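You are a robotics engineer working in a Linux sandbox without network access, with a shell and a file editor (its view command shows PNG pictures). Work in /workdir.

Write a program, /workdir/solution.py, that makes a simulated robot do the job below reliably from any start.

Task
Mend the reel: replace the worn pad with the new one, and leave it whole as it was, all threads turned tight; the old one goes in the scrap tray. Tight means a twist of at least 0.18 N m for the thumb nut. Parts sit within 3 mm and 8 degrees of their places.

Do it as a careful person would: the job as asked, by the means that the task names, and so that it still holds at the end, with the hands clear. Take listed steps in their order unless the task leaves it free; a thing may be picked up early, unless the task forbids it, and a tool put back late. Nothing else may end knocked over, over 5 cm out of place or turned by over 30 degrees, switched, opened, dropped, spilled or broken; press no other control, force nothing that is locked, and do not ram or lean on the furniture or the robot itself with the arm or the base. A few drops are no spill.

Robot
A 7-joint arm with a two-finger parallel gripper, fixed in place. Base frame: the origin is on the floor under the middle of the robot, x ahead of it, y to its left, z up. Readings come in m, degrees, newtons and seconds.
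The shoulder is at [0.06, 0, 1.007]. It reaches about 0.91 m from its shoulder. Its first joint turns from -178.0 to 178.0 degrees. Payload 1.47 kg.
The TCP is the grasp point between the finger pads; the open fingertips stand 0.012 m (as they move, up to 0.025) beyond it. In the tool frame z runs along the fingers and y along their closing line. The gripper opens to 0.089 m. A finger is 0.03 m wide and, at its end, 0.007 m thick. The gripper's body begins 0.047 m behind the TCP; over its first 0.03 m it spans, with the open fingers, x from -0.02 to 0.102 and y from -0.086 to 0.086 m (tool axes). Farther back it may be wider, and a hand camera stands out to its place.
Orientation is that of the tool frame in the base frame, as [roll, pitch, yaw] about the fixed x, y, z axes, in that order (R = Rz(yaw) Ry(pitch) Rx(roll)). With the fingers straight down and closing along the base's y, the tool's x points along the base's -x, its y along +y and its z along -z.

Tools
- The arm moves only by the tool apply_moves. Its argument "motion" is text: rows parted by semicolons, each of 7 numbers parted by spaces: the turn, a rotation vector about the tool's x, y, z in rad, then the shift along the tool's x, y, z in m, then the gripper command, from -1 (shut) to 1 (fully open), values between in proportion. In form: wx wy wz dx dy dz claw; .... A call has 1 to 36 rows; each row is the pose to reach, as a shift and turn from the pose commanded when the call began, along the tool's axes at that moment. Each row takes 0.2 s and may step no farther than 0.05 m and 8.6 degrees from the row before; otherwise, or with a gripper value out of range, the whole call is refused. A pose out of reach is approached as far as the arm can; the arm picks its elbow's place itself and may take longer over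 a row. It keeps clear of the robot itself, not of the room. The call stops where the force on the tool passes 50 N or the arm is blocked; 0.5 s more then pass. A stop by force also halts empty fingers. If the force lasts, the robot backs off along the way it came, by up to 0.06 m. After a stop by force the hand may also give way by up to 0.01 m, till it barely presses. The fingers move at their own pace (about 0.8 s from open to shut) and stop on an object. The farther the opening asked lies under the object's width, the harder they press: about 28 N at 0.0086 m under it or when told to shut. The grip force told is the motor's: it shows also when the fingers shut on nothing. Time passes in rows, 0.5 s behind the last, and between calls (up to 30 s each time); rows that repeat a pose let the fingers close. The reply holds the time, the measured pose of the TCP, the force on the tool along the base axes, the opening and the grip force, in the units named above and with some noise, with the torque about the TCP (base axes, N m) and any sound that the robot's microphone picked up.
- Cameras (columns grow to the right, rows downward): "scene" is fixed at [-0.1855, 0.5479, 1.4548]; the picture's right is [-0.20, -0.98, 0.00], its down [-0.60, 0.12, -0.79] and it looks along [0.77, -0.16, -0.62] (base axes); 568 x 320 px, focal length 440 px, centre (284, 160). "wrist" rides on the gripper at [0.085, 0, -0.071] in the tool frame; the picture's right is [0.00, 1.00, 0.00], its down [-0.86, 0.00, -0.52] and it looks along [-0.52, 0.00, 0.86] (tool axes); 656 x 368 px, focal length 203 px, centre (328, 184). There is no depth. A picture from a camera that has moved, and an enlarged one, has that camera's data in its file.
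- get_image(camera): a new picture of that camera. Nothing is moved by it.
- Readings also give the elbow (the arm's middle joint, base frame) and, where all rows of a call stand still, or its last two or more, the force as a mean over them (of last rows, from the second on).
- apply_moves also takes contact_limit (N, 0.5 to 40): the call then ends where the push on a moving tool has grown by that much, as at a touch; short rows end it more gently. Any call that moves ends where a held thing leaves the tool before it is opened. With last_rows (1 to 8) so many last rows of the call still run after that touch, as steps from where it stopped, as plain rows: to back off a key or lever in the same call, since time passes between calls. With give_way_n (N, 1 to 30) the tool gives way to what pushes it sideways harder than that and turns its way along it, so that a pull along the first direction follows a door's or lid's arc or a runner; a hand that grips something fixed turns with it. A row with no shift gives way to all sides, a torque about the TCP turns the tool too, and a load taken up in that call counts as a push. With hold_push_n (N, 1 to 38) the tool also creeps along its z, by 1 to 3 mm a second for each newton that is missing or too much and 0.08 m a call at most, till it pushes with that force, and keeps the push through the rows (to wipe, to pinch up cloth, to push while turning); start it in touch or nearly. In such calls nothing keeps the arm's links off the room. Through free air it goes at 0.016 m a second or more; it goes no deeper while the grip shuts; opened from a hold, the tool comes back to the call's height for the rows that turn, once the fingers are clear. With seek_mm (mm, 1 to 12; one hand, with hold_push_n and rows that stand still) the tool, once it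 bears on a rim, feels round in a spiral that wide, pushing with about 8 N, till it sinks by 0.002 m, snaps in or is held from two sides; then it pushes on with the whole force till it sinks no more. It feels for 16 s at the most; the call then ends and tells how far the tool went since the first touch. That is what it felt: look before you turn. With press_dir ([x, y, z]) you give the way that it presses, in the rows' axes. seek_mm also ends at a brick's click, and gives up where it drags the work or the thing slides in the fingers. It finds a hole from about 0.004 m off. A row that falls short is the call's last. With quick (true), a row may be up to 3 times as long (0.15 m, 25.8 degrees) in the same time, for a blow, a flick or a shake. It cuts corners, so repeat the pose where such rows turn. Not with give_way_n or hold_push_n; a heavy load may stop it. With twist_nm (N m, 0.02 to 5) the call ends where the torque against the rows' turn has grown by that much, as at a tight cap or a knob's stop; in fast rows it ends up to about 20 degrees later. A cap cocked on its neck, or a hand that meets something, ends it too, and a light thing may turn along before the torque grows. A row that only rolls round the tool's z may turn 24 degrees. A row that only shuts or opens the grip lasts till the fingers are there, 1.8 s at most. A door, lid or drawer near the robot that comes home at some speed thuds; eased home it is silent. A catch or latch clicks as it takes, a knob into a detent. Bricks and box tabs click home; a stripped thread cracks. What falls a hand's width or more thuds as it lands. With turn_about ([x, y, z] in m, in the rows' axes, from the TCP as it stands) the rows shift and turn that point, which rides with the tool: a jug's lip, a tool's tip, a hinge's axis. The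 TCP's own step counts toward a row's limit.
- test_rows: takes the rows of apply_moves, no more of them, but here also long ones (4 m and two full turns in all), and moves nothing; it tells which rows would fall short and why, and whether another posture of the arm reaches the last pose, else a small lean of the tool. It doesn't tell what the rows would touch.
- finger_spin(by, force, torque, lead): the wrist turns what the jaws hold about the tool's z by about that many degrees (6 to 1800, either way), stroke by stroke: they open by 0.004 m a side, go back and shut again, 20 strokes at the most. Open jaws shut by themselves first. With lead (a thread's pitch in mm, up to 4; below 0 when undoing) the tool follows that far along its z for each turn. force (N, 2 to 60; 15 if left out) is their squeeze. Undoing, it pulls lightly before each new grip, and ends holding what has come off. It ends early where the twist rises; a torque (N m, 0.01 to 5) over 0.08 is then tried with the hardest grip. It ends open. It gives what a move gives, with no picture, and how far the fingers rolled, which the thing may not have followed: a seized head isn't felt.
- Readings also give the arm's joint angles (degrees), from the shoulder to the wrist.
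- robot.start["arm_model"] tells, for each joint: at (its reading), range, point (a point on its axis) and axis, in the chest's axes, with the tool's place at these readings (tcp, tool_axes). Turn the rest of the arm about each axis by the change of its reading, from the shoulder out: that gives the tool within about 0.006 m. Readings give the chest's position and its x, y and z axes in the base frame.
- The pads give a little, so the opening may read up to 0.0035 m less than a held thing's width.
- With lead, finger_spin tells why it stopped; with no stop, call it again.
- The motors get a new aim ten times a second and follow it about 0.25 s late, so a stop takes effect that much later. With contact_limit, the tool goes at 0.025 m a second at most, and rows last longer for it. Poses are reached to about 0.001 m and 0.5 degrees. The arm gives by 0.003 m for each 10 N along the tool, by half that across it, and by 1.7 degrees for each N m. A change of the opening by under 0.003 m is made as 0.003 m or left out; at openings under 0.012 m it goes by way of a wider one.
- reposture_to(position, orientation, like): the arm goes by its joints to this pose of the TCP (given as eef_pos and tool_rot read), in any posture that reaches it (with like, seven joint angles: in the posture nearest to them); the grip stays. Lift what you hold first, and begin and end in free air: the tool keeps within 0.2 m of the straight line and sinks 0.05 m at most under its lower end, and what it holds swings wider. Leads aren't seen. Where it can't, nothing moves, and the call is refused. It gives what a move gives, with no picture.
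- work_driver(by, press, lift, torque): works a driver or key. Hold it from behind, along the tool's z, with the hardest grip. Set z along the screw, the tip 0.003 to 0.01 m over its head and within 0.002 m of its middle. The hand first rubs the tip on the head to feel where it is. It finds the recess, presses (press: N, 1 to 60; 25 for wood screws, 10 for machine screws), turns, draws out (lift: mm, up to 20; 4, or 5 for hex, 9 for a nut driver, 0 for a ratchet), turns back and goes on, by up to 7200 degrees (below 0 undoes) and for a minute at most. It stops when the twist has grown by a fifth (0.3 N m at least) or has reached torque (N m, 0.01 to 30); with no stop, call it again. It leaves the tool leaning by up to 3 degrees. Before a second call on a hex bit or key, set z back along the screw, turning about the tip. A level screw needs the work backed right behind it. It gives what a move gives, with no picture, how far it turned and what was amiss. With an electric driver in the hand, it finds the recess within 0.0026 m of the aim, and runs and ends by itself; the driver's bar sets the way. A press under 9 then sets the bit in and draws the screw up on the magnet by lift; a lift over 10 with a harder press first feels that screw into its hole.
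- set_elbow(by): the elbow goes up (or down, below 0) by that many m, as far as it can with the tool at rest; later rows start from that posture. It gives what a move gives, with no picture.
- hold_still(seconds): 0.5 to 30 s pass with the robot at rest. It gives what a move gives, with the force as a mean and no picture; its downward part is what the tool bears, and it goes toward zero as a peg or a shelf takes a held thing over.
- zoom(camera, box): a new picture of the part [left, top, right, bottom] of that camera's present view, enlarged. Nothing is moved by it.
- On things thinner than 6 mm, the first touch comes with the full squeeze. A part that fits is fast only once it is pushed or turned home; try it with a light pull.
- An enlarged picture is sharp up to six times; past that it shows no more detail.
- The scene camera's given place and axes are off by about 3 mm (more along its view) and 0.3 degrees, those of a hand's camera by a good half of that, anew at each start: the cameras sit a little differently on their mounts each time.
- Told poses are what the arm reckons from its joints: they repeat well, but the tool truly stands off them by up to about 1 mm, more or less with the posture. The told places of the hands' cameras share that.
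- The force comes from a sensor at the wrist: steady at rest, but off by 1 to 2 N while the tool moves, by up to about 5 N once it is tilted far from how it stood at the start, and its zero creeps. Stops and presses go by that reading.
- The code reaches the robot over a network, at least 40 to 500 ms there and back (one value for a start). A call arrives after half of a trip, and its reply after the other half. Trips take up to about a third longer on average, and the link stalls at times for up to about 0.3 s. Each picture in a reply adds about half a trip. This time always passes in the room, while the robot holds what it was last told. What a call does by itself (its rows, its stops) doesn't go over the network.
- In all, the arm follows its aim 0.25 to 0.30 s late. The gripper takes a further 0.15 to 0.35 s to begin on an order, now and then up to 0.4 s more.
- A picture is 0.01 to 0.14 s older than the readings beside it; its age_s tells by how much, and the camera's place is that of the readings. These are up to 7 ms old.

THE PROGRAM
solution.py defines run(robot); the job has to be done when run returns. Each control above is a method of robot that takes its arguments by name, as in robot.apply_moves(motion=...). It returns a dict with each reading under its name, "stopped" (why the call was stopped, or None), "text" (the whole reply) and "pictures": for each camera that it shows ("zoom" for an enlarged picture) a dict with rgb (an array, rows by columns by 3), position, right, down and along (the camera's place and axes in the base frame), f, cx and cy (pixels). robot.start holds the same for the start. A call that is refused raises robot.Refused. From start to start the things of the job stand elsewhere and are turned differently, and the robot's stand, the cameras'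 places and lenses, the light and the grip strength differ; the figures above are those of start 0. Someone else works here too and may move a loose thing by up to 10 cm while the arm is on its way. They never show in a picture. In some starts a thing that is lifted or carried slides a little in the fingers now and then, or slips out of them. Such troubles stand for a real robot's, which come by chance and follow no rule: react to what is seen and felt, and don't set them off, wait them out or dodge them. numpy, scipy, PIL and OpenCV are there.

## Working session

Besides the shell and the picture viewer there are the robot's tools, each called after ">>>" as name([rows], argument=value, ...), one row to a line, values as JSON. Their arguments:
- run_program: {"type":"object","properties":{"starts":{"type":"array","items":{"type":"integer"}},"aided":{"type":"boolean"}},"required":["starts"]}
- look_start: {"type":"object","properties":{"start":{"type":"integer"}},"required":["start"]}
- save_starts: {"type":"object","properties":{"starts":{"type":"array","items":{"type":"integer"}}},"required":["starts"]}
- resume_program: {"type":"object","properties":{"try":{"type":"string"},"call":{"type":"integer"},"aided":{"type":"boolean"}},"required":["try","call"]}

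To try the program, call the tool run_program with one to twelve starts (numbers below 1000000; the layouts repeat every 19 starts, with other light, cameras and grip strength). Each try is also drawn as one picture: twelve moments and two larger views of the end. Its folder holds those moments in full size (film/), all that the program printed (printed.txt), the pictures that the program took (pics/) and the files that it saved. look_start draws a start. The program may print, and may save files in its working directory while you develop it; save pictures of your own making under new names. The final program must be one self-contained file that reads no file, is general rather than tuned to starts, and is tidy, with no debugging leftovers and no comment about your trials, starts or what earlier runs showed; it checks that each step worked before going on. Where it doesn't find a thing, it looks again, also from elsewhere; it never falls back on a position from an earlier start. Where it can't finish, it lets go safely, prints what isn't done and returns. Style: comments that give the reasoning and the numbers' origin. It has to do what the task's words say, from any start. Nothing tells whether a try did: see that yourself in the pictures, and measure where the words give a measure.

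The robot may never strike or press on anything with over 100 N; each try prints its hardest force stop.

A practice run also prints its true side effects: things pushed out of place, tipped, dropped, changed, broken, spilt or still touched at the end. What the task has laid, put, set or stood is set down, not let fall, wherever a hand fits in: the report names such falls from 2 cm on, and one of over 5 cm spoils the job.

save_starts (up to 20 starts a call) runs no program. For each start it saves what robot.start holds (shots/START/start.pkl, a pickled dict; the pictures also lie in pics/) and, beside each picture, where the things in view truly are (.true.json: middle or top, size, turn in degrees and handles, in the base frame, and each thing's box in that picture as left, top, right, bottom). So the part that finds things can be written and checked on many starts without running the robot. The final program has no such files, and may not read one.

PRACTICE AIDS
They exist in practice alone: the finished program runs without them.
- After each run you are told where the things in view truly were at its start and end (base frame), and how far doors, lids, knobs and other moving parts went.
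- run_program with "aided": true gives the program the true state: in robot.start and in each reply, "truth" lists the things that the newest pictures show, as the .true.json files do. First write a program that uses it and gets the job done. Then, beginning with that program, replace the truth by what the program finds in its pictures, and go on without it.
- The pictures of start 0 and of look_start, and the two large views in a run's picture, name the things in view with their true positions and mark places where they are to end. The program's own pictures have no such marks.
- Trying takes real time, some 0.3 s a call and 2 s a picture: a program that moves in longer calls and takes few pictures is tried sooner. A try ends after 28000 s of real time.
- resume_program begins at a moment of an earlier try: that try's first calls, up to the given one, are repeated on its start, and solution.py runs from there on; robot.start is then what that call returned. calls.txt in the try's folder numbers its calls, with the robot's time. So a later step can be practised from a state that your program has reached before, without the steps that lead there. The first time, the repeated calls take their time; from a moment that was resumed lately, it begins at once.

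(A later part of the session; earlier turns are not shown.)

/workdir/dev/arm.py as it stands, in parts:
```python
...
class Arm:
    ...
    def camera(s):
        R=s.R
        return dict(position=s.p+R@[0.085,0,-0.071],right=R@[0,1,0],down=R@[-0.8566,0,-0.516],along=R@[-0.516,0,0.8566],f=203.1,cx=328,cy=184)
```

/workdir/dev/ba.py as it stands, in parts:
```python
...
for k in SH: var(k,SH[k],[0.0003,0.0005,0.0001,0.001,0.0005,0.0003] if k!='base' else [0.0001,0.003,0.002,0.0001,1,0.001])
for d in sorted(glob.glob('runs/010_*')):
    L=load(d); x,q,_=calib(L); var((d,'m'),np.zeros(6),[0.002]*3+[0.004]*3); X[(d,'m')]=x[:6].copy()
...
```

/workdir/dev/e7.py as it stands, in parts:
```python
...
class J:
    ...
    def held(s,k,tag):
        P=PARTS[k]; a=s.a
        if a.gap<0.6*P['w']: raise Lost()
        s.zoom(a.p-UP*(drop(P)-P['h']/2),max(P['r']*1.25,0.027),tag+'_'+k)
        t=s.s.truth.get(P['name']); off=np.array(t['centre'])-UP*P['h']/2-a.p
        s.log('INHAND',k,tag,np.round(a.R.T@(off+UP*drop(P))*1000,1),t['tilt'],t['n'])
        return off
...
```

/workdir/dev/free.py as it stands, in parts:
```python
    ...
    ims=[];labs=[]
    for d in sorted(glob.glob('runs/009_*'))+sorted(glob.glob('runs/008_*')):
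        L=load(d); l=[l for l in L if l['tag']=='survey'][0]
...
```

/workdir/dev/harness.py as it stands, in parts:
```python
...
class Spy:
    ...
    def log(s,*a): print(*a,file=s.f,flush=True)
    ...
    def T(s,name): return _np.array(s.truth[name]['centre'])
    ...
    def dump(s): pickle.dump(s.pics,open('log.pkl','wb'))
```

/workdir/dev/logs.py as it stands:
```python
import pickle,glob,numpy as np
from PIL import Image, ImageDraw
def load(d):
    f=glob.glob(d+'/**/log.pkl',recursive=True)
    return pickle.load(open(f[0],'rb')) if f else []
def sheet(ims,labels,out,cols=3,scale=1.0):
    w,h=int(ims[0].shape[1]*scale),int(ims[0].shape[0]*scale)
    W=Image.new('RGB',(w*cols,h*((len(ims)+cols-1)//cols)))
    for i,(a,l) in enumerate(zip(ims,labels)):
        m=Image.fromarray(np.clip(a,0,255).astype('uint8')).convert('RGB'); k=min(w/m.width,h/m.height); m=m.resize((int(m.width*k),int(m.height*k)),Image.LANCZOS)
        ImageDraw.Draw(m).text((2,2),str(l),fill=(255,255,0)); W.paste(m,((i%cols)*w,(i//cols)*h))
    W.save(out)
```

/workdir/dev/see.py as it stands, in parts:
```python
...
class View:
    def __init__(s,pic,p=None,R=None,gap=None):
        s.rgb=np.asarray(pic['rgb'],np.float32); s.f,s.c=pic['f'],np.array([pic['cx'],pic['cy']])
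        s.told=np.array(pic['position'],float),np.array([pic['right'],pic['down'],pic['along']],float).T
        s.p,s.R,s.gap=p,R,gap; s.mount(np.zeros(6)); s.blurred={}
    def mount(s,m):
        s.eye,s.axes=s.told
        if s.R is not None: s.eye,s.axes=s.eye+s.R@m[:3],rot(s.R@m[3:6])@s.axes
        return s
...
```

```bash
cd /workdir; f=$(find runs/010_start23 -name log.txt); tail -62 $f | cut -c1-220; cat runs/010_start23/*.txt | grep -i -E "moving|went|turn" | grep -v "^[0-9]" | head
```

```text
191 [6s] mv4  t 311.4 [0.2976, 0.4622, 0.8704] [179.9, 0.1, -139.5] F [0.3, 0.3, -0.9] T [-0.02, 0.07, 0.0] gap 0.0288 28.2 j7 -158.5  
192 zoom over_nut
INHAND nut over [-0.9 -1.1  0.2] 0 192
193 [13s] mv5 {'contact_limit': 4} t 313.5 [0.2979, 0.4622, 0.8594] [179.9, 0.1, -139.6] F [0.3, 0.2, 0.1] T [-0.07, 0.07, -0.06] gap 0.0288 27.9 j7 -158.4 STOP in row 5: the force on the tool changed by as much as was a
DEPTH nut 0.8317 seat 0.824
194 zoom down_nut
INHAND nut down [ 0.1 -0.2  0.2] 0 194
195 [52s] mv15 {'hold_push_n': 4} t 318.1 [0.298, 0.4627, 0.8581] [179.8, 0.0, -94.7] F [-1.5, 0.7, 2.8] T [-0.17, 0.06, 0.02] gap 0.0276 28.3 j7 146.5  
196 [19s] mv2 {'contact_limit': 3} t 319.4 [0.298, 0.4628, 0.8581] [179.8, 0.0, -94.5] F [-0.7, 0.7, -0.4] T [-0.07, 0.06, -0.02] gap 0.0276 27.9 j7 146.3 STOP in row 2: the force on the tool changed by as much as was as
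PULL 0 True
197 [13s] mv1  t 320.4 [0.298, 0.4627, 0.8581] [179.7, 0.1, -94.4] F [-0.2, 3.0, -1.2] T [-0.09, 0.1, -0.03] gap 0.0276 28.0 j7 146.2  
198 zoom nut_turn_on
{'name': 'thumb nut', 'centre': [0.298, 0.462, 0.838], 'size': [0.03, 0.03, 0.015], 'yaw': 18.0, 'tilt': 0, 'foot_top_z': [0.83, 0.845], 'n': 198}
199 [18s] mv15  t 325.1 [0.2978, 0.4615, 0.8586] [-180.0, 0.2, -139.4] F [0.4, 0.4, -0.4] T [-0.07, 0.07, 0.0] gap 0.0379 0.1 j7 -154.9  
200 [61s] mv15 {'hold_push_n': 4} t 330.4 [0.2976, 0.4622, 0.8576] [179.9, 0.1, -94.8] F [-0.6, -1.1, 3.4] T [-0.08, 0.07, 0.03] gap 0.0276 28.4 j7 150.8  
201 [18s] mv2 {'contact_limit': 3} t 331.9 [0.2976, 0.4622, 0.8576] [179.9, 0.1, -94.8] F [0.4, 0.6, -0.6] T [-0.06, 0.08, 0.0] gap 0.0276 27.8 j7 150.8 STOP in row 2: the force on the tool changed by as much as was aske
PULL 1 True
202 [18s] mv1  t 333.7 [0.2976, 0.4622, 0.8576] [179.9, 0.1, -94.8] F [1.1, 1.8, -3.2] T [-0.01, 0.05, 0.0] gap 0.0276 28.2 j7 150.8  
203 zoom nut_turn_on
{'name': 'thumb nut', 'centre': [0.298, 0.462, 0.837], 'size': [0.03, 0.03, 0.015], 'yaw': 62.0, 'tilt': 0, 'foot_top_z': [0.829, 0.844], 'n': 203}
204 [17s] mv15  t 338.9 [0.2982, 0.462, 0.8583] [-180.0, 0.1, -139.7] F [0.4, 0.6, -0.8] T [-0.09, 0.07, 0.0] gap 0.0379 0.1 j7 -152.4  
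205 [49s] mv15 {'twist_nm': 0.15} t 343.1 [0.2977, 0.4623, 0.8571] [179.9, 0.1, -94.9] F [-1.2, 2.7, -0.4] T [-0.09, 0.14, 0.01] gap 0.0276 28.0 j7 151.0  
206 [15s] mv2 {'contact_limit': 3} t 344.4 [0.2977, 0.4623, 0.8571] [179.8, 0.1, -95.1] F [-1.0, 1.1, -0.4] T [-0.08, 0.11, -0.03] gap 0.0276 27.9 j7 151.2 STOP in row 2: the force on the tool changed by as much as was a
PULL 2 True
207 [11s] mv1  t 345.4 [0.2977, 0.4623, 0.8571] [179.8, 0.1, -95.0] F [-0.1, 0.9, -0.3] T [-0.08, 0.11, -0.04] gap 0.0276 27.8 j7 151.1  
208 zoom nut_turn_on
{'name': 'thumb nut', 'centre': [0.298, 0.462, 0.836], 'size': [0.03, 0.03, 0.015], 'yaw': 107.0, 'tilt': 0, 'foot_top_z': [0.828, 0.843], 'n': 208}
209 [17s] mv15  t 350.1 [0.2972, 0.4618, 0.8577] [-180.0, -0.1, -139.4] F [0.0, 0.6, -0.5] T [-0.1, 0.02, 0.0] gap 0.0379 0.0 j7 -152.3  
210 [49s] mv15 {'twist_nm': 0.15} t 354.7 [0.2976, 0.462, 0.8562] [180.0, -0.2, -94.7] F [-0.2, 0.6, -0.7] T [-0.11, 0.05, 0.02] gap 0.0276 27.5 j7 151.3  
211 zoom nut_turn_on
{'name': 'thumb nut', 'centre': [0.298, 0.462, 0.835], 'size': [0.03, 0.03, 0.015], 'yaw': 153.0, 'tilt': 0, 'foot_top_z': [0.827, 0.842], 'n': 211}
212 [16s] mv15  t 359.2 [0.2975, 0.4619, 0.8567] [-180.0, 0.0, -139.4] F [-0.6, 0.3, -0.3] T [-0.07, -0.04, 0.01] gap 0.0379 0.0 j7 -152.0  
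213 [49s] mv15 {'twist_nm': 0.15} t 363.4 [0.2976, 0.4621, 0.8551] [179.9, -0.1, -94.9] F [0.2, 0.2, -0.4] T [-0.01, 0.09, 0.03] gap 0.0276 27.4 j7 151.6  
214 zoom nut_turn_on
{'name': 'thumb nut', 'centre': [0.298, 0.462, 0.833], 'size': [0.03, 0.03, 0.015], 'yaw': -163.0, 'tilt': 0, 'foot_top_z': [0.826, 0.841], 'n': 214}
215 [17s] mv15  t 367.9 [0.2976, 0.462, 0.8553] [-179.9, -0.1, -139.4] F [0.5, 0.3, -0.3] T [-0.06, 0.1, 0.01] gap 0.0379 0.1 j7 -151.6  
216 [99s] mv36 {'twist_nm': 0.15} t 376.5 [0.2975, 0.4621, 0.8544] [180.0, -0.2, -94.7] F [0.1, 0.6, -0.4] T [-0.08, 0.09, 0.03] gap 0.0276 27.4 j7 151.1  
217 zoom nut_turn_on
{'name': 'thumb nut', 'centre': [0.298, 0.462, 0.832], 'size': [0.03, 0.03, 0.015], 'yaw': -118.0, 'tilt': 0, 'foot_top_z': [0.825, 0.84], 'n': 217}
218 [15s] mv15  t 381.0 [0.2975, 0.4619, 0.855] [179.8, 0.2, -139.3] F [0.2, 0.3, -0.2] T [-0.04, 0.06, -0.01] gap 0.0379 0.1 j7 -152.1  
219 [90s] mv36 {'twist_nm': 0.15} t 389.1 [0.2977, 0.462, 0.8534] [-180.0, -0.1, -60.9] F [0.3, 1.0, -0.5] T [0.15, -0.15, -0.14] gap 0.0276 27.9 j7 119.0 STOP in row 34: the torque grew by the amount asked; the commande
220 [9s] mv1  t 390.1 [0.2977, 0.462, 0.8534] [180.0, -0.1, -62.2] F [-0.1, -0.2, 1.0] T [-0.12, 0.08, 0.23] gap 0.0276 28.0 j7 120.2  
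221 [9s] mv1  t 391.1 [0.2977, 0.462, 0.8534] [180.0, -0.1, -64.1] F [1.3, 1.8, 0.0] T [-0.08, 0.07, 0.16] gap 0.0276 27.8 j7 122.0  
222 [9s] mv1  t 392.0 [0.2977, 0.462, 0.8534] [179.9, -0.1, -66.1] F [0.8, 0.9, -0.2] T [-0.22, 0.23, 0.21] gap 0.0276 27.9 j7 123.9  
223 [8s] mv1  t 392.9 [0.2977, 0.462, 0.8534] [179.9, -0.1, -67.9] F [0.7, 0.2, -0.2] T [0.06, -0.13, 0.27] gap 0.0276 28.1 j7 125.7  
224 [8s] mv1  t 393.9 [0.2977, 0.462, 0.8534] [179.9, -0.2, -69.9] F [1.1, 0.1, -0.4] T [-0.04, 0.12, 0.33] gap 0.0276 27.8 j7 127.6  
225 [9s] mv1  t 394.9 [0.2977, 0.462, 0.8534] [179.9, -0.2, -72.1] F [0.6, -0.1, -0.4] T [-0.03, 0.03, 0.41] gap 0.0276 27.8 j7 129.7  
226 zoom nut_tight
227 [10s] mv1  t 396.8 [0.2978, 0.462, 0.8533] [179.9, -0.2, -72.6] F [0.4, 0.4, -0.6] T [-0.06, 0.07, 0.0] gap 0.0401 0.1 j7 130.2  
228 [3s] mv2  t 398.1 [0.2974, 0.4619, 0.9008] [-179.8, 0.1, -72.6] F [0.4, 0.3, -0.8] T [-0.05, 0.08, -0.01] gap 0.0401 0.0 j7 131.7  
229 zoom done
230 [11s] mv20  t 403.3 [0.265, 0.3983, 0.9821] [179.9, 0.1, 76.4] F [0.1, 0.1, -0.7] T [-0.01, 0.03, -0.01] gap 0.0401 0.1 j7 -12.8  
231 [11s] mv19  t 407.9 [0.2334, 0.3375, 1.06] [179.9, 0.2, -142.5] F [-0.1, 0.7, -0.5] T [-0.1, 0.01, 0.0] gap 0.0401 0.0 j7 -146.9  
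232 get_image end
    reel base [0.298, 0.462, 0.789] -83.0 0 [0.74, 0.838] 232
    new pad [0.298, 0.462, 0.774] 51.0 0 [0.77, 0.779] 232
    white reel flange [0.299, 0.462, 0.79] -80.0 0 [0.779, 0.801] 232
    satin ribbon roll [0.299, 0.462, 0.795] -88.0 0 [0.783, 0.808] 232
    blue reel flange [0.299, 0.462, 0.816] -82.0 0 [0.808, 0.824] 232
    thumb nut [0.298, 0.462, 0.831] -49.0 0 [0.824, 0.839] 232
    scrap tray [0.553, 0.248, 0.75] -166.0 0 [0.74, 0.76] 230
    worn pad [0.553, 0.248, 0.748] -119.0 0 [0.744, 0.753] 232
```

```bash
mkdir -p /workdir/src; cd /workdir/src; cat > p0_head.py <<'E'
"""Mend the ribbon reel: take it apart, change the pad, build it up again and tighten the nut.

The reel is a stack on a spindle: pad, white flange, ribbon roll, blue flange, thumb nut.  Each
part is found by laying its known outline on the edges in a picture of the wrist camera.  The
same fit measures how a part sits in the fingers, so it can be centred over the spindle.
Lengths are in metres and angles in degrees, unless a name says otherwise.
"""
import itertools
from dataclasses import dataclass

import cv2
import numpy as np
from scipy.spatial.transform import Rotation

UP = np.array([0.0, 0.0, 1.0])
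LEVEL = np.eye(3)
SHOULDER = np.array([0.06, 0.0, 0.0])
REACH = 0.705         # from the shoulder, fingers straight down; beyond it the elbow locks straight
MAX_GAP = 0.089

# Heights above the floor, from the sizes of the table and of the kit.
TABLE = 0.740
PLATE = 0.754         # top of the reel's base plate
TRAY_FLOOR = 0.744
SPINDLE_TOP = 0.838
PITCH = 0.00125       # the spindle's thread is M8


@dataclass(frozen=True)
class Shape:
    """A thing's measures, counted from the middle of its underside."""
    name: str
    half: tuple            # (radius,) of a round thing, (half length, half width) of a square one
    band: tuple            # the heights between which it is that wide
    bevel: float           # radius with which the edges of that band are rounded
    height: float
    colour: tuple          # hue, its tolerance, least and most saturation, with the table as white
    bore: tuple = ()       # radius and height of the edge that shows of its hole
    hub: float = 0.0       # radius above the band
    seat: float = TABLE    # height of its underside in the whole reel
    opening: float = 0.0   # gap of the fingers on the way to it
    spare: float = 0.0     # height of the fingertips over its underside when it is held

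    @property
    def radius(self):
        return float(np.linalg.norm(self.half))

    @property
    def width(self):
        """Where the fingers take it: flanges by the hub, the rest by the rim."""
        return 2 * (self.hub or self.radius)

    @property
    def drop(self):
        """From the TCP to its underside when it is held."""
        return fingertip(self.width) + self.spare


NUT = Shape('thumb nut', (0.01505,), (0.003, 0.0135), 0.0004, 0.015, (40, 14, 0.45, 1.1),
            bore=(0.00425, 0.0131), seat=0.824, opening=0.042, spare=0.002)
BLUE = Shape('blue flange', (0.0421,), (0, 0.003), 0.0006, 0.016, (216, 12, 0.18, 0.8),
             bore=(0.0043, 0.0148), hub=0.015, seat=0.808, opening=0.046, spare=0.006)
ROLL = Shape('ribbon roll', (0.028,), (0, 0.0247), 0.0009, 0.025, (331, 16, 0.25, 0.9),
             bore=(0.0145, 0.0242), seat=0.783, opening=0.070, spare=0.004)
WHITE = Shape('white flange', (0.0421,), (0, 0.003), 0.0006, 0.022, (0, 180, -1, 0.3),
              bore=(0.0043, 0.0209), hub=0.012, seat=0.779, opening=0.040, spare=0.006)
WORN = Shape('worn pad', (0.0239,), (0, 0.009), 0.0009, 0.009, (20, 40, 0.0, 0.6),
             bore=(0.0044, 0.008), seat=0.770, opening=0.062, spare=0.0015)
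NEW = Shape('new pad', (0.024,), (0, 0.009), 0.0009, 0.009, (33, 12, 0.24, 0.75),
            bore=(0.0044, 0.008), seat=0.770, opening=0.062, spare=0.0015)
BASE = Shape('reel', (0.0748, 0.0598), (0.001, 0.0145), 0.004, 0.030, (193, 12, 0.22, 1.1), hub=0.018)
SPINDLE = Shape('spindle', (0.004,), (0.030, 0.098), 0.0012, 0.098, (0, 180, -1, 1.1))
TRAY = Shape('scrap tray', (0.059, 0.049), (0, 0.020), 0.002, 0.020, (3, 12, 0.42, 1.1))


def at(place, z):
    return np.array([place[0], place[1], z], float)


def unit(angle):
    return np.array([np.cos(np.radians(angle)), np.sin(np.radians(angle)), 0.0])


def direction(vector):
    return float(np.degrees(np.arctan2(vector[1], vector[0])))


def bearing(place):
    return direction(at(place, 0) - SHOULDER)


def apart(a, b):
    """Distance on the table, for single places or arrays of them."""
    return np.linalg.norm(np.asarray(a)[..., :2] - np.asarray(b)[..., :2], axis=-1)


def wrap(angle):
    return (angle + 180) % 360 - 180


def turn_by(rotvec):
    return cv2.Rodrigues(np.asarray(rotvec, float))[0]


def tilt_of(axes):
    return float(np.degrees(np.arccos(np.clip(axes[2, 2], -1, 1))))


def fingertip(gap):
    """How far the fingertips stand beyond the TCP: they swing on links 0.055 long."""
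    return np.sqrt(0.055 ** 2 - (gap / 2 - 0.0089) ** 2) - 0.030


E
cat > p1_vision.py <<'E'
# ---------------------------------------------------------------------------------- pictures

def white_of(picture):
    """The colour cast of a camera: most bright, pale pixels are the grey table or paper."""
    pixels = np.asarray(picture['rgb'], np.float32).reshape(-1, 3)
    high, low = pixels.max(1), pixels.min(1)
    pale = (high - low < 0.3 * high) & (high >= np.percentile(high, 60)) & (high < 250)
    return np.median(pixels[pale], 0) if pale.sum() > 200 else np.full(3, 200, np.float32)


def sample(image, pixels, outside=None):
    """The image's values at a (rows, columns, 2) array of pixel places."""
    pixels = (pixels - 0.5).astype(np.float32)
    mode = cv2.BORDER_REPLICATE if outside is None else cv2.BORDER_CONSTANT
    return cv2.remap(image, pixels[..., 0], pixels[..., 1], cv2.INTER_LINEAR,
                     borderMode=mode, borderValue=(outside or 0,) * 3)


def contrast(a, b):
    """Relative difference of two colours.  A change of hue counts threefold, a shadow's edge once."""
    mean = (a + b) / 2 + 6
    size = np.linalg.norm(mean, axis=-1, keepdims=True)
    change = (a - b) / size
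    shade = (change * mean / size).sum(-1)
    return np.sqrt(shade ** 2 + 9 * np.maximum((change ** 2).sum(-1) - shade ** 2, 0))


class View:
    """A picture with its camera.  hand is (TCP, tool axes, gap) if the camera rides on the hand."""

    def __init__(self, picture, white, hand=None, mount=(0,) * 6):
        self.rgb = np.asarray(picture['rgb'], np.float32)
        self.white, self.hand = white, hand
        self.f, self.centre = picture['f'], np.array([picture['cx'], picture['cy']])
        self.told = (np.array(picture['position'], float),
                     np.array([picture['right'], picture['down'], picture['along']], float).T)
        self.maps = {}
        self.remount(mount)

    def remount(self, mount):
        """Correct the camera's told pose by a shift and a turn (rad) in tool axes."""
        self.eye, self.axes = self.told
        if self.hand:
            tool = self.hand[1]
            self.eye, self.axes = self.eye + tool @ mount[:3], turn_by(tool @ mount[3:6]) @ self.axes

    def depth(self, points):
        return np.maximum((points - self.eye) @ self.axes[:, 2], 1e-3)

    def pixel(self, points):
        return self.centre + self.f * ((points - self.eye) @ self.axes[:, :2]) / self.depth(points)[..., None]

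    def shows(self, points):
        """Which points lie in the picture and not behind the fingers or the palm."""
        pixels = self.pixel(points)
        shown = ((pixels > 4) & (pixels < np.array(self.rgb.shape[1::-1]) - 4)).all(-1)
        if self.hand:
            tcp, tool, gap = self.hand
            points, eye = (points - tcp) @ tool, (self.eye - tcp) @ tool
            for x in (-0.012, 0, 0.012):      # where the line of sight passes the fingers' edges and middle
                share = np.clip((x - points[..., 0]) / (eye[0] - points[..., 0] + 1e-9), 0, 1)
                hit = points + share[..., None] * (eye - points)
                back = fingertip(gap) + 0.0015 - hit[..., 2]
                out = abs(hit[..., 1]) - gap / 2 + 0.0012
                finger = (back > 0) & (out > 0) & (out < 0.011 + np.maximum(0, back - 0.012))
                shown &= ~((abs(hit[..., 0]) < 0.0135) & (finger | (hit[..., 2] < -0.045)))
        return shown

    def blurred(self, sigma):
        sigma = round(sigma, 1)
        if sigma not in self.maps:
            self.maps[sigma] = cv2.GaussianBlur(self.rgb, (0, 0), sigma)
        return self.maps[sigma]

    def likeness(self, shape):
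        """For each pixel, from 0 to 1, how well it has the thing's colour."""
        if shape not in self.maps:
            balanced = (self.blurred(0.8) / self.white).astype(np.float32)
            hue, saturation, value = cv2.split(cv2.cvtColor(balanced, cv2.COLOR_RGB2HSV))
            middle, tolerance, least, most = shape.colour
            margins = [1 + (tolerance - abs(wrap(hue - middle))) / 8,
                       (saturation - least) / 0.08, (most - saturation) / 0.08]
            if shape in (WHITE, WORN):        # these two are told from the rest by their brightness
                margins.append((value - 0.35 if shape is WHITE else 0.65 - value) / 0.1)
            self.maps[shape] = np.clip(np.min(margins, 0), 0, 1).astype(np.float32)
        return self.maps[shape]


# ---------------------------------------------------------------------------------- outlines
# A pose is (axes, middle of the underside).  A scene is a dict from shape to pose.

def circle(count):
    angles = np.linspace(0, 2 * np.pi, count, endpoint=False)
    return np.c_[np.cos(angles), np.sin(angles), np.zeros(count)]


def silhouette(shape, eye):
    """Points and outward normals where lines of sight graze the band, in the thing's own axes."""
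    (low, high), bevel = shape.band, shape.bevel
    if len(shape.half) == 1:
        out = circle(int(np.clip(shape.radius / 0.0003, 20, 72)))
        rim = shape.radius * out
    else:                                     # four straight sides, without the rounded corners
        half = at(shape.half, 0)
        out = np.repeat(circle(4).round(), 20, 0)
        along = np.cross(UP, out) * np.tile(np.linspace(-1, 1, 20), 4)[:, None]
        rim = out * half + along * (half - 0.012)
    sight = eye - rim - UP * (low + high) / 2
    normals = abs(sight[:, 2:]) * out - np.sign(sight[:, 2:]) * (sight * out).sum(1)[:, None] * UP
    normals /= np.linalg.norm(normals, axis=1, keepdims=True) + 1e-12
    points = rim + bevel * (normals - out) + UP * np.where(normals[:, 2:] > 0, high - bevel, low + bevel)
    if len(shape.half) == 1 and np.hypot(*eye[:2]) > 1.2 * shape.radius:
        heights = np.arange(low + 0.002, high - 0.001, 0.002)[:, None]      # the two sides of its wall
        aside = np.degrees(np.arccos(shape.radius / np.hypot(*eye[:2])))
        for side in (unit(direction(eye) + aside), unit(direction(eye) - aside)):
            points = np.r_[points, shape.radius * side + heights * UP]
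            normals = np.r_[normals, side + 0 * heights]
    return points, normals


def hidden(points, eye, radius, low, high):
    """Which points an upright cylinder about the origin hides from the eye."""
    sight = eye - points
    rise = np.where(abs(sight[:, 2:]) < 1e-9, 1e-9, sight[:, 2:])
    first, last = np.clip(np.sort(([low, high] - points[:, 2:]) / rise, 1), 0, 1).T
    nearest = -(points * sight)[:, :2].sum(1) / ((sight[:, :2] ** 2).sum(1) + 1e-12)
    nearest = points + np.clip(nearest, first, last)[:, None] * sight
    return (last > first) & (np.hypot(*nearest[:, :2].T) < radius + 0.001)


def outline(view, shape, scene):
    """The edge points (own axes) that no thing of the scene hides, and their normals in the picture."""
    axes, origin = scene[shape]
    eye = (view.eye - origin) @ axes
    points, normals = silhouette(shape, eye)
    clear = ~hidden(points, eye, shape.hub, shape.band[1], shape.height)
    if shape.bore and eye[2] > 0.04 and SPINDLE not in scene:
        out = circle(24)
        edge = shape.bore[0] * out + shape.bore[1] * UP
        across = np.cross(np.cross(UP, out), eye - edge)
        points, normals, clear = np.r_[points, edge], np.r_[normals, across], np.r_[clear, [True] * 24]
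    for other, (other_axes, other_origin) in scene.items():
        if other is not shape:
            there = (points @ axes.T + origin - other_origin) @ other_axes
            from_there = (view.eye - other_origin) @ other_axes
            if len(other.half) == 1:
                clear &= ~hidden(there, from_there, other.radius, *other.band)
            clear &= ~hidden(there, from_there, other.hub, other.band[1], other.height + 0.0005)
    normals = normals[clear] @ axes.T @ view.axes[:, :2]
    return points[clear], normals / (np.linalg.norm(normals, axis=1, keepdims=True) + 1e-12)


def find_edges(view, points, normals, reach):
    """The clearest edge within reach across each outline point: its pixel, its weight, its noise."""
    scale = view.f / np.median(view.depth(points))
    sigma, width = max(0.8, 0.00022 * scale), max(reach * scale, 1.5)
    steps = np.linspace(-width, width, 2 * int(np.ceil(2 * width / sigma)) + 3)
    pixels, image = view.pixel(points), view.blurred(sigma)
    line = pixels[:, None] + steps[:, None] * normals[:, None]
    edge = contrast(sample(image, line + sigma * normals[:, None]), sample(image, line - sigma * normals[:, None]))
    left, mid, right = edge[:, :-2], edge[:, 1:-1], edge[:, 2:]
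    peak = (mid >= left) & (mid >= right)
    best = np.arange(len(points)), (np.sqrt(mid) * peak * (1 - 0.5 * (steps[1:-1] / width) ** 2)).argmax(1)
    left, mid, right = left[best], mid[best], right[best]
    between = np.clip(0.5 * (right - left) / (2 * mid - left - right + 1e-9), -1, 1)     # top of the parabola
    offset = steps[1:-1][best[1]] + between * (steps[1] - steps[0])
    weight = np.clip(mid / 0.12, 0, 1) * peak[best] * (mid > 0.02)
    return pixels + offset[:, None] * normals, weight, max(0.00018, 0.3 / scale)


def fit(views, scene_of, spread, reach=0.002, mounted=False):
    """Move a scene till its outlines lie on the edges in the views.

    scene_of(x) builds the scene from numbers that are expected within spread of zero.  With
    mounted, the first six of them correct the camera.  Returns x and, for each thing, the
    share of its outline that was met by an edge.
    """
    spread = np.asarray(spread, float)
    x = np.zeros(len(spread))

    def place(x):
        for view in views if mounted else ():
            view.remount(x)
        return scene_of(x)

    def misses(x):
        scene, result = place(x), []
        for view, shape, points, normals, pixels, _, noise in found:
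            points = points @ scene[shape][0].T + scene[shape][1]
            miss = ((view.pixel(points) - pixels) * normals).sum(1) * view.depth(points) / view.f
            result.append(miss / max(noise, reach / 4))
        return result

    for reach in np.geomspace(reach, 0.0007, int(2.5 + 1.4 * np.log(reach / 0.0007))):
        scene, found = place(x), []
        for view, shape in itertools.product(views, scene):
            points, normals = outline(view, shape, scene)
            there = points @ scene[shape][0].T + scene[shape][1]
            shown = view.shows(there)
            if shown.sum() > 5:
                found.append((view, shape, points[shown], normals[shown],
                              *find_edges(view, there[shown], normals[shown], reach)))
        if not found:
            return x, dict.fromkeys(scene, 0.0)
        # Neighbouring points err alike, so ten of them count as one measurement against the spread.
        weight = 0.1 * np.concatenate([entry[5] for entry in found])
        for _ in range(3):                    # Gauss-Newton, with stray edges weighted down
            miss = np.concatenate(misses(x))
            slope = np.array([np.concatenate(misses(x + 1e-3 * d)) - miss for d in np.diag(spread)]) / 1e-3
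            weighted = slope * weight / (1 + miss ** 2)
            x = x - spread * np.linalg.solve(weighted @ slope.T + np.eye(len(x)), weighted @ miss + x / spread)
    met = {shape: [] for shape in scene}
    for entry, miss in zip(found, misses(x)):
        met[entry[1]].extend((abs(miss) < 2) & (entry[5] > 0.25))
    return x, {shape: sum(hits) / max(len(hits), 30) for shape, hits in met.items()}


def grid(middle, span, step):
    """A square array of places on a level; rows run along y, columns along x."""
    steps = np.arange(-round(span / step), round(span / step) + 1) * step
    return np.stack(np.broadcast_arrays(middle[0] + steps, middle[1] + steps[:, None], middle[2]), -1)


def search(view, shape, middle, span, turns=(LEVEL,), count=4):
    """The likeliest poses of a thing that rests at middle's height within span of it, best first.

    Each place is scored by the share of the outline that has the thing's colour just inside
    and a clear edge.  The outline changes slowly with the place, so a tile shares one.
    """
    likeness, image, found = view.likeness(shape), view.blurred(0.8), []
    for tile in grid(middle, span, 0.06).reshape(-1, 3):
        near = grid(tile + UP * shape.band[1], 0.03 + shape.radius / 2, 0.005)
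        if (apart(tile, SHOULDER) > REACH + 0.1
                or (sample(likeness, view.pixel(near), 0) * view.shows(near)).sum() < 6):
            continue
        inset = max(0.002, 1.6 * view.depth(tile) / view.f)
        shifts = grid((0, 0, 0), 0.03, inset * 1.25).reshape(-1, 3)
        inset *= view.f / view.depth(tile)
        for axes in turns:
            origin = tile + UP * shape.radius * np.sin(np.radians(tilt_of(axes)))
            points, normals = outline(view, shape, {shape: (axes, origin), SPINDLE: (LEVEL, -UP)})
            points, normals = points[::3] @ axes.T + origin + shifts[:, None], normals[::3] * inset
            pixels, shown = view.pixel(points), view.shows(points)
            edge = contrast(sample(image, pixels - normals), sample(image, pixels + normals))
            proof = np.clip(edge / 0.15, 0, 1) * sample(likeness, pixels - normals) * shown
            if shape is not WHITE:            # its colour has to end at the outline
                proof *= 1 - 0.7 * sample(likeness, pixels + normals)
            score = proof.sum(1) / np.maximum(shown.sum(1), 0.7 * shown.shape[1])
            found.append((score.max(), (axes, origin + shifts[score.argmax()])))
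    best = []
    for score, pose in sorted(found, key=lambda entry: -entry[0]):
        if score > 0.3 and all(apart(pose[1], other[1]) > 0.02 for _, other in best):
            best.append((score, pose))
    return best[:count]


E
cat > /workdir/dev/lib.py <<'E'
import sys,glob,time,re; sys.path.insert(0,'/workdir/dev')
from logs import *
import os
_src=''.join(open(f).read() for f in sorted(glob.glob('/workdir/src/p*.py')))
open('/tmp/_sol.py','w').write(_src); sys.path.insert(0,'/tmp')
from _sol import *
TRUE={NUT:'thumb nut',BLUE:'blue reel flange',ROLL:'satin ribbon roll',WHITE:'white reel flange',NEW:'new pad',WORN:'worn pad',BASE:'reel base',TRAY:'scrap tray'}
KEY=dict(nut=NUT,blue=BLUE,roll=ROLL,white=WHITE,new=NEW,worn=WORN)
def mk(l,white,mount=np.zeros(6)): return View(l['pic'],white,(l['p'],l['R'],l['gap']) if l['cam']=='wrist' else None,mount)
def draw(v,scene,k=1):
    im=cv2.resize(v.rgb.astype('uint8'),None,fx=k,fy=k,interpolation=cv2.INTER_CUBIC)
    for s,(R,t) in scene.items():
        P,n=outline(v,s,scene); W=P@R.T+t
        for a in v.pixel(W)[v.shows(W)]: cv2.circle(im,tuple((a*k*16-8).astype(int)),16,(0,255,0),-1,cv2.LINE_AA,4)
    return im
E
cd /workdir; cat > /tmp/t2.py <<'E'
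import sys; sys.path.insert(0,'dev')
from lib import *
YAWS=[turn_by(UP*np.radians(a)) for a in range(0,180,6)]
def report(v,s,T,mid,span,turns=(LEVEL,)):
    t0=time.time(); B=search(v,s,mid,span,turns); dt=time.time()-t0
    c=np.array(T[TRUE[s]]['centre']) if TRUE[s] in T else None
    return '%s[%s %.1fs]'%(s.name[:5],' '.join('%.2f%s'%(sc,'' if c is None else '*' if apart(p[1],c)<0.015 else '') for sc,p in B),dt)
for d in sorted(glob.glob('runs/010_*'))+sorted(glob.glob('runs/009_*')):
    L=load(d); l=[l for l in L if l['tag']=='survey'][0]; w=white_of(l['pic']); v=mk(l,w); T=l['truth']; c=T['reel base']['centre']
    sc=[l for l in L if l['tag']=='start' and l['cam']=='scene'][0]; vs=mk(sc,white_of(sc['pic']))
    print(d[-2:],'scene',report(vs,BLUE,T,np.array([0.2,0.1,0.808]),0.72),report(vs,BASE,T,np.array([0.2,0.1,0.74]),0.72,YAWS),'survey',report(v,BLUE,T,at(c,0.808),0.3),report(v,BASE,T,at(c,0.74),0.3,YAWS),report(v,NEW,T,at(c,0.74),0.48),report(v,TRAY,T,at(c,0.74),0.48,YAWS))
E
python /tmp/t2.py
```

```text
21 scene blue [0.78* 0.1s] reel[0.74* 0.45 0.39 0.35 1.1s] survey blue [0.87* 0.43 0.1s] reel[0.77* 0.45 0.37 1.3s] new p[0.99* 0.34 0.1s] scrap[0.92* 0.45 0.40 0.37 1.5s]
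23 scene blue [0.79* 0.39 0.1s] reel[0.62 0.39* 0.38 0.34 0.7s] survey blue [0.90* 0.41 0.34 0.1s] reel[0.74* 0.46 0.36 0.35 1.5s] new p[1.00* 0.32 0.31 0.2s] scrap[0.91 0.46 0.35 0.34 1.0s]
26 scene blue [0.80* 0.62 0.38 0.1s] reel[0.56* 0.32 1.3s] survey blue [0.91* 0.41 0.1s] reel[0.60* 0.33 1.8s] new p[0.99* 0.38 0.31 0.31 0.2s] scrap[0.99 0.41 0.32 1.0s]
27 scene blue [0.83* 0.35 0.33 0.1s] reel[0.63* 0.45 0.36 0.35 1.1s] survey blue [0.87* 0.49 0.43 0.1s] reel[0.64* 0.33 0.31 1.8s] new p[0.96* 0.49 0.35 0.2s] scrap[0.95* 0.46 0.43 0.41 1.3s]
28 scene blue [0.86* 0.44 0.1s] reel[0.85* 0.49 0.39 0.35 1.4s] survey blue [0.84* 0.44 0.35 0.1s] reel[0.65* 0.49 0.38 0.35 2.1s] new p[0.88* 0.48 0.45 0.44 0.3s] scrap[0.91* 0.57 0.38 0.34 1.1s]
29 scene blue [0.75* 0.1s] reel[0.61* 0.48 0.43 0.39 1.6s] survey blue [0.86* 0.43 0.1s] reel[0.69* 0.39 0.35 0.35 1.7s] new p[0.89* 0.36 0.34 0.34 0.3s] scrap[0.95* 0.53 0.50 0.37 0.9s]
33 scene blue [0.82* 0.32 0.31 0.1s] reel[0.73* 0.42 0.34 0.33 1.9s] survey blue [0.95* 0.43 0.1s] reel[0.73* 0.35 0.33 0.31 1.5s] new p[0.92* 0.49 0.34 0.31 0.3s] scrap[0.87* 0.45 0.39 0.36 1.1s]
35 scene blue [0.80* 0.34 0.32 0.32 0.1s] reel[0.65* 0.47 0.41 0.36 2.2s] survey blue [0.93* 0.43 0.42 0.1s] reel[0.66* 0.40 0.33 0.33 2.1s] new p[0.99* 0.35 0.33 0.32 0.3s] scrap[0.91* 0.57 0.40 0.33 1.0s]
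38 scene blue [0.90 0.81* 0.41 0.1s] reel[0.69* 0.44* 0.37 0.37 0.8s] survey blue [0.89* 0.44 0.43 0.1s] reel[0.71* 0.44 0.38 0.36 1.6s] new p[0.99* 0.47 0.38 0.32 0.1s] scrap[0.96* 0.39 0.39 0.31 0.9s]
39 scene blue [0.86* 0.73 0.1s] reel[0.68* 0.40* 0.38 0.33 1.1s] survey blue [0.79* 0.1s] reel[0.71* 0.44 0.37 0.36 1.5s] new p[0.99* 0.47 0.34 0.33 0.1s] scrap[0.93* 1.0s]
50 scene blue [0.81* 0.35 0.35 0.34 0.2s] reel[0.70* 0.50 0.42 0.42 2.4s] survey blue [0.84* 0.40 0.1s] reel[0.71* 0.34 0.32 0.32 2.3s] new p[0.97* 0.44 0.44 0.43 0.2s] scrap[0.97 0.40 0.40 0.36 1.1s]
55 scene blue [0.89* 0.1s] reel[0.70* 0.45 0.44 1.1s] survey blue [0.88* 0.0s] reel[0.61* 0.42 0.36 1.1s] new p[1.00* 0.34 0.1s] scrap[0.82* 0.39 0.37 0.36 1.1s]
19 scene blue [0.84* 0.30 0.1s] reel[0.68* 0.41 0.35 0.35 1.4s] survey blue [0.94* 0.44 0.43 0.1s] reel[0.70* 0.45 0.34 1.7s] new p[0.94* 0.45 0.45 0.35 0.1s] scrap[0.91* 0.43 0.42 0.38 0.8s]
20 scene blue [0.82* 0.60 0.31 0.1s] reel[0.62* 0.43 0.37 0.32 1.1s] survey blue [0.95* 0.0s] reel[0.75* 0.35 0.35 0.32 1.4s] new p[0.86* 0.44 0.33 0.1s] scrap[0.90* 0.31 0.30 0.8s]
22 scene blue [0.78* 0.1s] reel[0.63* 0.47 0.45 0.37 2.4s] survey blue [0.92* 0.47 0.1s] reel[0.74* 0.44 0.40 0.37 2.2s] new p[0.97* 0.48 0.47 0.38 0.1s] scrap[0.95* 0.43 0.39 0.34 1.1s]
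24 scene blue [0.84* 0.1s] reel[0.59 0.43 0.32 0.31 0.8s] survey blue [0.91* 0.1s] reel[0.72* 0.36 0.31 1.5s] new p[0.97* 0.33 0.1s] scrap[0.93* 0.46 0.41 0.38 1.3s]
25 scene blue [0.84* 0.37 0.1s] reel[0.69* 0.44 0.41 0.30 1.6s] survey blue [0.87* 0.39 0.1s] reel[0.74* 0.45 0.35 1.6s] new p[0.81* 0.47 0.35 0.1s] scrap[0.94* 0.45 0.42 0.32 1.0s]
27 scene blue [0.83* 0.35 0.33 0.1s] reel[0.63* 0.45 0.36 0.35 1.0s] survey blue [0.93* 0.42 0.41 0.1s] reel[0.68* 0.39 0.36 2.0s] new p[0.96* 0.51 0.32 0.1s] scrap[0.94* 0.46 0.44 0.43 1.2s]
30 scene blue [0.86* 0.1s] reel[0.67* 0.47 0.36 0.35 0.9s] survey blue [0.86* 0.1s] reel[0.78* 0.46 0.37 0.31 1.4s] new p[0.90* 0.42 0.35 0.1s] scrap[0.95* 0.44 0.38 0.35 1.2s]
31 scene blue [0.80* 0.32 0.1s] reel[0.73* 0.49 0.37 0.34 2.6s] survey blue [0.86* 0.38 0.37 0.1s] reel[0.79* 0.47 0.38 0.38 1.8s] new p[0.61* 0.44 0.43 0.42 0.1s] scrap[0.95* 0.41 0.34 0.33 0.9s]
32 scene blue [0.90 0.81* 0.31 0.1s] reel[0.63* 0.35 0.32* 0.31 0.8s] survey blue [0.90* 0.44 0.1s] reel[0.72* 0.34 0.31 1.5s] new p[0.98* 0.43 0.34 0.1s] scrap[0.95* 0.42 0.41 0.37 0.8s]
34 scene blue [0.81* 0.38 0.37 0.1s] reel[0.61* 0.41 0.33 0.32 1.6s] survey blue [0.92* 0.42 0.1s] reel[0.66* 0.43 0.40 0.32 2.0s] new p[0.99* 0.50 0.48 0.44 0.1s] scrap[0.95* 0.46 0.42 0.40 1.3s]
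36 scene blue [0.86* 0.1s] reel[0.80* 0.46 1.0s] survey blue [0.92* 0.0s] reel[0.57* 0.41 0.36 0.32 1.5s] new p[0.94* 0.33 0.1s] scrap[0.87* 0.44 0.38 0.36 1.2s]
37 scene blue [0.81* 0.73 0.36 0.30 0.1s] reel[0.74* 0.40 0.32 0.31 1.3s] survey blue [0.89* 0.37 0.1s] reel[0.72* 0.48 0.41 0.35 2.0s] new p[0.94* 0.49 0.34 0.2s] scrap[0.95* 0.39 0.38 0.35 1.0s]
```

```bash
cd /workdir; cat > /tmp/t3.py <<'E'
import sys,pickle; sys.path.insert(0,'dev')
from lib import *
ORDER=[WORN,WHITE,ROLL,BLUE,NUT]
def reel_scene(pose,stack,x):
    axes=turn_by(UP*x[2])@pose[0]; foot=pose[1]+at(x,0)
    scene={BASE:(axes,foot),SPINDLE:(axes,foot)}
    for i,p in enumerate(stack): scene[p]=(LEVEL,at(foot[:2]+x[3+2*i:5+2*i],p.seat))
    return scene
def play(stack): return [v for p in stack for v in [0.001 if p is ROLL else 0.0001 if p is NUT else 0.0003]*2]
CAL={}
for d in sorted(glob.glob('runs/010_*')):
    L=load(d); l=[l for l in L if l['tag']=='survey'][0]; w=white_of(l['pic']); v=mk(l,w); c=l['truth']['reel base']['centre']
    YAWS=[turn_by(UP*np.radians(a)) for a in range(0,180,6)]
    b=search(v,BLUE,at(c,0.808),0.06)[0][1]; pose=search(v,BASE,at(b[1],0.74),0.0,YAWS)[0][1]; pose=(pose[0],at(b[1],0.74))
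    x,met=fit([v],lambda x:reel_scene(pose,ORDER,x),[0.004,0.004,0.1]+play(ORDER),0.006)
    pose=reel_scene(pose,ORDER,x)[BASE]; e0=pose[1][:2]-c[:2]
    V=[mk(l,w) for l in L if l['tag']=='cal']; t0=time.time()
    x,met2=fit(V,lambda x:reel_scene(pose,ORDER,x[6:]),[0.002]*3+[0.004]*3+[0.005,0.005,0.05]+play(ORDER),0.005,True)
    pose=reel_scene(pose,ORDER,x[6:])[BASE]
    print(d[-2:],np.round(e0*1e3,1),' '.join('%s %.2f'%(k.name[:4],m) for k,m in met.items() if m),'|',np.round(x[:3]*1e3,2),np.round(np.degrees(x[3:6]),2),np.round((pose[1][:2]-c[:2])*1e3,1),' '.join('%s %.2f'%(k.name[:4],m) for k,m in met2.items() if m),'%.1fs'%(time.time()-t0))
    CAL[d]=(w,x[:6],pose)
pickle.dump(CAL,open('/tmp/cal.pkl','wb'))
E
python /tmp/t3.py
```

```text
21 [-0.3 -1.4] reel 0.50 whit 0.51 blue 0.64 thum 0.36 | [1.88 0.45 0.19] [-0.13 -0.33  0.01] [-0.3  0.3] reel 0.82 whit 0.76 blue 0.87 thum 0.82 0.3s
23 [ 0.4 -0.4] reel 0.97 whit 1.00 blue 0.79 thum 0.66 | [0.45 0.43 0.84] [ 0.04 -0.17 -0.01] [-0.3 -0. ] reel 0.94 whit 1.00 blue 0.98 thum 0.84 0.3s
26 [0.6 0.9] reel 0.69 whit 0.86 blue 0.86 thum 0.47 | [ 1.92 -0.12  0.05] [ 0.13  0.01 -0.  ] [ 0.6 -0.5] reel 0.88 whit 0.90 blue 0.91 thum 0.79 0.3s
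27 [ 0.5 -1.5] reel 0.61 whit 0.63 blue 0.65 thum 0.47 | [0.01 0.59 1.4 ] [-0.06 -0.13 -0.03] [0.2 0.2] reel 0.97 whit 0.92 blue 0.94 thum 0.88 0.3s
28 [4.9 2.1] reel 0.80 whit 0.31 blue 0.67 thum 0.40 | [1.53 0.67 1.11] [-0.13 -0.06 -0.01] [1.  1.4] reel 0.79 whit 0.70 blue 0.62 thum 0.55 0.3s
29 [1.5 0.9] reel 0.63 whit 0.51 blue 0.58 thum 0.41 | [ 1.06 -0.29  1.02] [-0.07  0.07  0.  ] [-0.2 -0.5] reel 0.92 whit 1.00 blue 0.96 thum 0.82 0.3s
33 [-0.4 -1.2] reel 0.70 whit 1.00 blue 0.89 thum 0.31 | [ 0.24 -0.99 -2.32] [-0.15 -0.07  0.01] [ 0.1 -0.3] reel 0.80 whit 1.00 blue 0.98 thum 0.83 0.3s
35 [ 0.1 -1.2] reel 0.89 whit 0.91 blue 0.86 thum 0.45 | [-0.35  0.74  1.17] [ 0.18 -0.22 -0.02] [1.1 0. ] reel 0.98 whit 0.83 blue 0.86 thum 0.76 0.4s
38 [1.  1.6] reel 0.98 whit 1.00 blue 0.79 thum 0.53 | [ 1.5   0.49 -0.27] [ 0.14 -0.09 -0.01] [0.  1.3] reel 0.94 whit 1.00 blue 0.98 thum 0.84 0.3s
39 [-1.4  0.6] reel 0.82 whit 0.26 blue 0.64 thum 0.59 | [-1.84 -0.82  2.88] [-0.06 -0.22  0.02] [0.1 0.8] reel 0.91 whit 0.93 blue 0.98 thum 0.85 0.3s
50 [0.1 0.9] reel 0.91 whit 0.60 blue 0.82 thum 0.57 | [ 0.29 -0.17  1.95] [ 0.16 -0.12  0.02] [-0.2 -0.2] reel 0.98 whit 0.99 blue 0.98 thum 0.86 0.3s
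55 [-0.3 -0.9] reel 0.54 whit 0.46 blue 0.68 thum 0.31 | [ 2.01  1.19 -0.19] [ 0.04 -0.19 -0.02] [-1.3  0.3] reel 0.96 whit 0.93 blue 0.95 thum 0.83 0.4s
```

```bash
cd /workdir; python - <<'E'
s=open('src/p1_vision.py').read()
s=s.replace("def fit(views, scene_of, spread, reach=0.002, mounted=False):","def fit(views, scene_of, spread, reach, mounted=False):")
s=s.replace("for reach in np.geomspace(reach, 0.0007, int(2.5 + 1.4 * np.log(reach / 0.0007))):","for reach in np.geomspace(reach, 0.0007, int(2.5 + 2.5 * np.log(reach / 0.0007))):")
open('src/p1_vision.py','w').write(s)
E
python /tmp/t3.py | cut -d'|' -f2; cat > /tmp/t4.py <<'E'
import sys,pickle; sys.path.insert(0,'dev')
from lib import *
CAL=pickle.load(open('/tmp/cal.pkl','rb'))
rows={}
for d in sorted(glob.glob('runs/010_*')):
    L=load(d); w,m,pose=CAL[d]; est={}
    for l in L:
        mm=re.fullmatch('(parked|above|low|pre|held)_(nut|blue|roll|white|new)',l['tag'])
        if not mm: continue
        s=KEY[mm.group(2)]; t=l['truth'][TRUE[s]]
        if t['foot_top_z'][0]>0.745 or t['tilt']>2: continue
        v=mk(l,w,m); c=at(t['centre'],0.74); t0=time.time()
        B=search(v,s,c+[0.01,0.007,0],0.06)
        if not B: print(d,l['tag'],'none'); continue
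        sc,(R,o)=B[0]
        x,met=fit([v],lambda x:{s:(LEVEL,o+at(x,0))},[0.003]*2,0.003)
        x3,met3=fit([v],lambda x:{s:(turn_by([x[3],x[4],0]),o+x[:3])},[0.003]*3+[0.05]*2,0.003)
        p=o+at(x,0); key=(s,tuple(t['centre']))
        ref=est.setdefault(key,p)
        rows.setdefault(l['tag'],[]).append([sc,B[1][0] if len(B)>1 else 0,met[s],apart(p,c)*1e3,apart(p,ref)*1e3,abs(x3[2])*1e3,np.degrees(np.hypot(*x3[3:])),time.time()-t0])
np.set_printoptions(precision=2,suppress=True,linewidth=200)
print('score second met dtruth dref dz tilt time')
for k,r in sorted(rows.items()): r=np.array(r); print('%-13s'%k,len(r),'min',r.min(0)[[0,2]],'med',np.median(r,0),'max',r.max(0)[[1,3,4,5,6]])
E
python /tmp/t4.py
```

```text
 [1.92 0.45 0.2 ] [-0.14 -0.35  0.01] [-0.3  0.3] reel 0.81 whit 0.76 blue 0.87 thum 0.81 0.5s
 [0.46 0.44 0.85] [ 0.04 -0.18 -0.01] [-0.3 -0. ] reel 0.94 whit 1.00 blue 0.98 thum 0.84 0.5s
 [ 1.93 -0.1   0.06] [ 0.13  0.01 -0.  ] [ 0.6 -0.5] reel 0.88 whit 0.89 blue 0.91 thum 0.78 0.5s
 [0.01 0.58 1.39] [-0.06 -0.13 -0.03] [0.2 0.2] reel 0.97 whit 0.92 blue 0.95 thum 0.88 0.5s
 [2.22 1.3  1.19] [-0.11 -0.14 -0.03] [0.2 1.3] reel 0.83 whit 1.00 blue 0.95 thum 0.73 0.5s
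 [ 1.06 -0.29  1.02] [-0.07  0.07 -0.  ] [-0.2 -0.5] reel 0.90 whit 1.00 blue 0.96 thum 0.82 0.5s
 [ 0.23 -1.   -2.33] [-0.15 -0.06  0.01] [ 0.1 -0.3] reel 0.80 whit 1.00 blue 0.98 thum 0.83 0.5s
 [-0.36  0.73  1.15] [ 0.17 -0.22 -0.02] [1.1 0. ] reel 0.97 whit 0.84 blue 0.85 thum 0.76 0.5s
 [ 1.5   0.49 -0.27] [ 0.14 -0.09 -0.01] [0.  1.3] reel 0.94 whit 1.00 blue 0.98 thum 0.83 0.4s
 [-1.85 -0.82  2.88] [-0.06 -0.22  0.02] [0.1 0.8] reel 0.90 whit 0.92 blue 0.99 thum 0.84 0.4s
 [ 0.29 -0.17  1.95] [ 0.16 -0.12  0.02] [-0.2 -0.2] reel 0.96 whit 0.99 blue 0.98 thum 0.87 0.5s
 [ 2.04  1.18 -0.19] [ 0.04 -0.19 -0.02] [-1.3  0.3] reel 0.94 whit 0.94 blue 0.94 thum 0.83 0.4s
runs/010_start21 above_nut none
runs/010_start21 low_nut none
runs/010_start21 pre_nut none
score second met dtruth dref dz tilt time
above_blue    12 min [1.   0.95] med [1.   0.   1.   0.67 0.31 0.31 0.19 0.08] max [0.   2.05 0.48 0.63 0.43]
above_new     12 min [0.78 0.89] med [1.   0.   0.95 0.47 0.   0.74 0.84 0.05] max [0.   1.1  0.   1.25 1.08]
above_nut     11 min [0.84 0.79] med [0.93 0.   0.94 0.47 0.15 0.3  0.39 0.04] max [0.   1.36 0.44 0.92 1.1 ]
above_roll    13 min [0.94 0.98] med [0.99 0.   0.99 0.6  0.2  0.53 0.5  0.07] max [0.   1.76 0.51 0.7  1.21]
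above_white   14 min [0.96 0.89] med [1.   0.51 0.95 0.87 0.37 0.54 0.17 0.08] max [0.61 1.45 0.7  1.09 0.34]
held_blue     12 min [0.94 0.89] med [1.   0.   0.97 0.48 0.05 0.23 0.3  0.08] max [0.   1.32 0.64 0.53 0.5 ]
held_new      12 min [0.69 0.65] med [0.97 0.   0.84 0.82 0.   0.5  0.54 0.06] max [0.   2.37 0.   1.02 1.03]
held_nut      11 min [0.74 0.82] med [0.79 0.   0.93 0.81 0.   0.44 0.49 0.04] max [0.   1.79 0.   0.96 0.82]
held_roll     12 min [0.8 0.9] med [0.84 0.   0.98 0.93 0.   0.17 0.62 0.07] max [0.32 1.42 0.   0.31 0.9 ]
held_white    12 min [0.88 0.72] med [0.95 0.55 0.9  0.63 0.19 0.2  0.38 0.08] max [0.68 1.5  1.13 0.52 0.78]
low_blue      12 min [0.94 0.91] med [1.   0.   0.99 0.89 0.46 0.23 0.3  0.08] max [0.   1.94 0.92 0.64 0.48]
low_new       12 min [0.79 0.74] med [1.   0.   0.95 0.69 0.43 0.59 0.4  0.06] max [0.   1.21 0.95 0.92 0.91]
low_nut       11 min [0.94 0.72] med [0.97 0.   0.84 0.58 0.39 0.55 0.4  0.04] max [0.   1.23 0.76 0.96 0.88]
low_roll      13 min [0.94 0.97] med [0.97 0.   1.   0.72 0.4  0.18 0.74 0.07] max [0.33 1.48 0.66 0.49 1.01]
low_white     14 min [0.94 0.84] med [1.   0.52 0.93 0.77 0.48 0.24 0.31 0.08] max [0.65 1.37 0.77 0.52 0.52]
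parked_blue   12 min [0.97 0.95] med [1.   0.   0.99 0.75 0.   0.21 0.19 0.09] max [0.   1.59 0.   0.91 0.42]
parked_nut    12 min [0.87 0.84] med [0.92 0.   0.9  0.67 0.   0.37 0.37 0.04] max [0.   1.33 0.   1.03 1.11]
parked_roll   12 min [0.97 0.95] med [0.99 0.   1.   0.79 0.   0.41 0.65 0.07] max [0.   1.66 0.   0.92 1.13]
parked_white  12 min [0.96 0.79] med [1.   0.5  0.93 0.73 0.   0.57 0.19 0.08] max [0.57 1.43 0.   1.25 0.35]
pre_blue      12 min [0.95 0.87] med [0.99 0.   0.96 0.79 0.42 0.21 0.37 0.08] max [0.   1.97 0.78 0.55 0.54]
pre_new       12 min [0.78 0.65] med [1.   0.   0.86 0.95 0.5  0.61 0.25 0.06] max [0.32 1.49 1.26 1.02 0.77]
pre_nut       11 min [0.97 0.82] med [1.   0.   0.84 0.63 0.5  0.61 0.52 0.04] max [0.   1.82 0.63 0.76 0.61]
pre_roll      12 min [0.85 0.92] med [0.92 0.32 1.   0.92 0.46 0.18 0.74 0.07] max [0.37 1.39 0.73 0.33 0.89]
pre_white     12 min [0.83 0.83] med [0.96 0.6  0.9  0.75 0.39 0.17 0.34 0.08] max [0.75 1.45 0.97 0.46 0.48]
```

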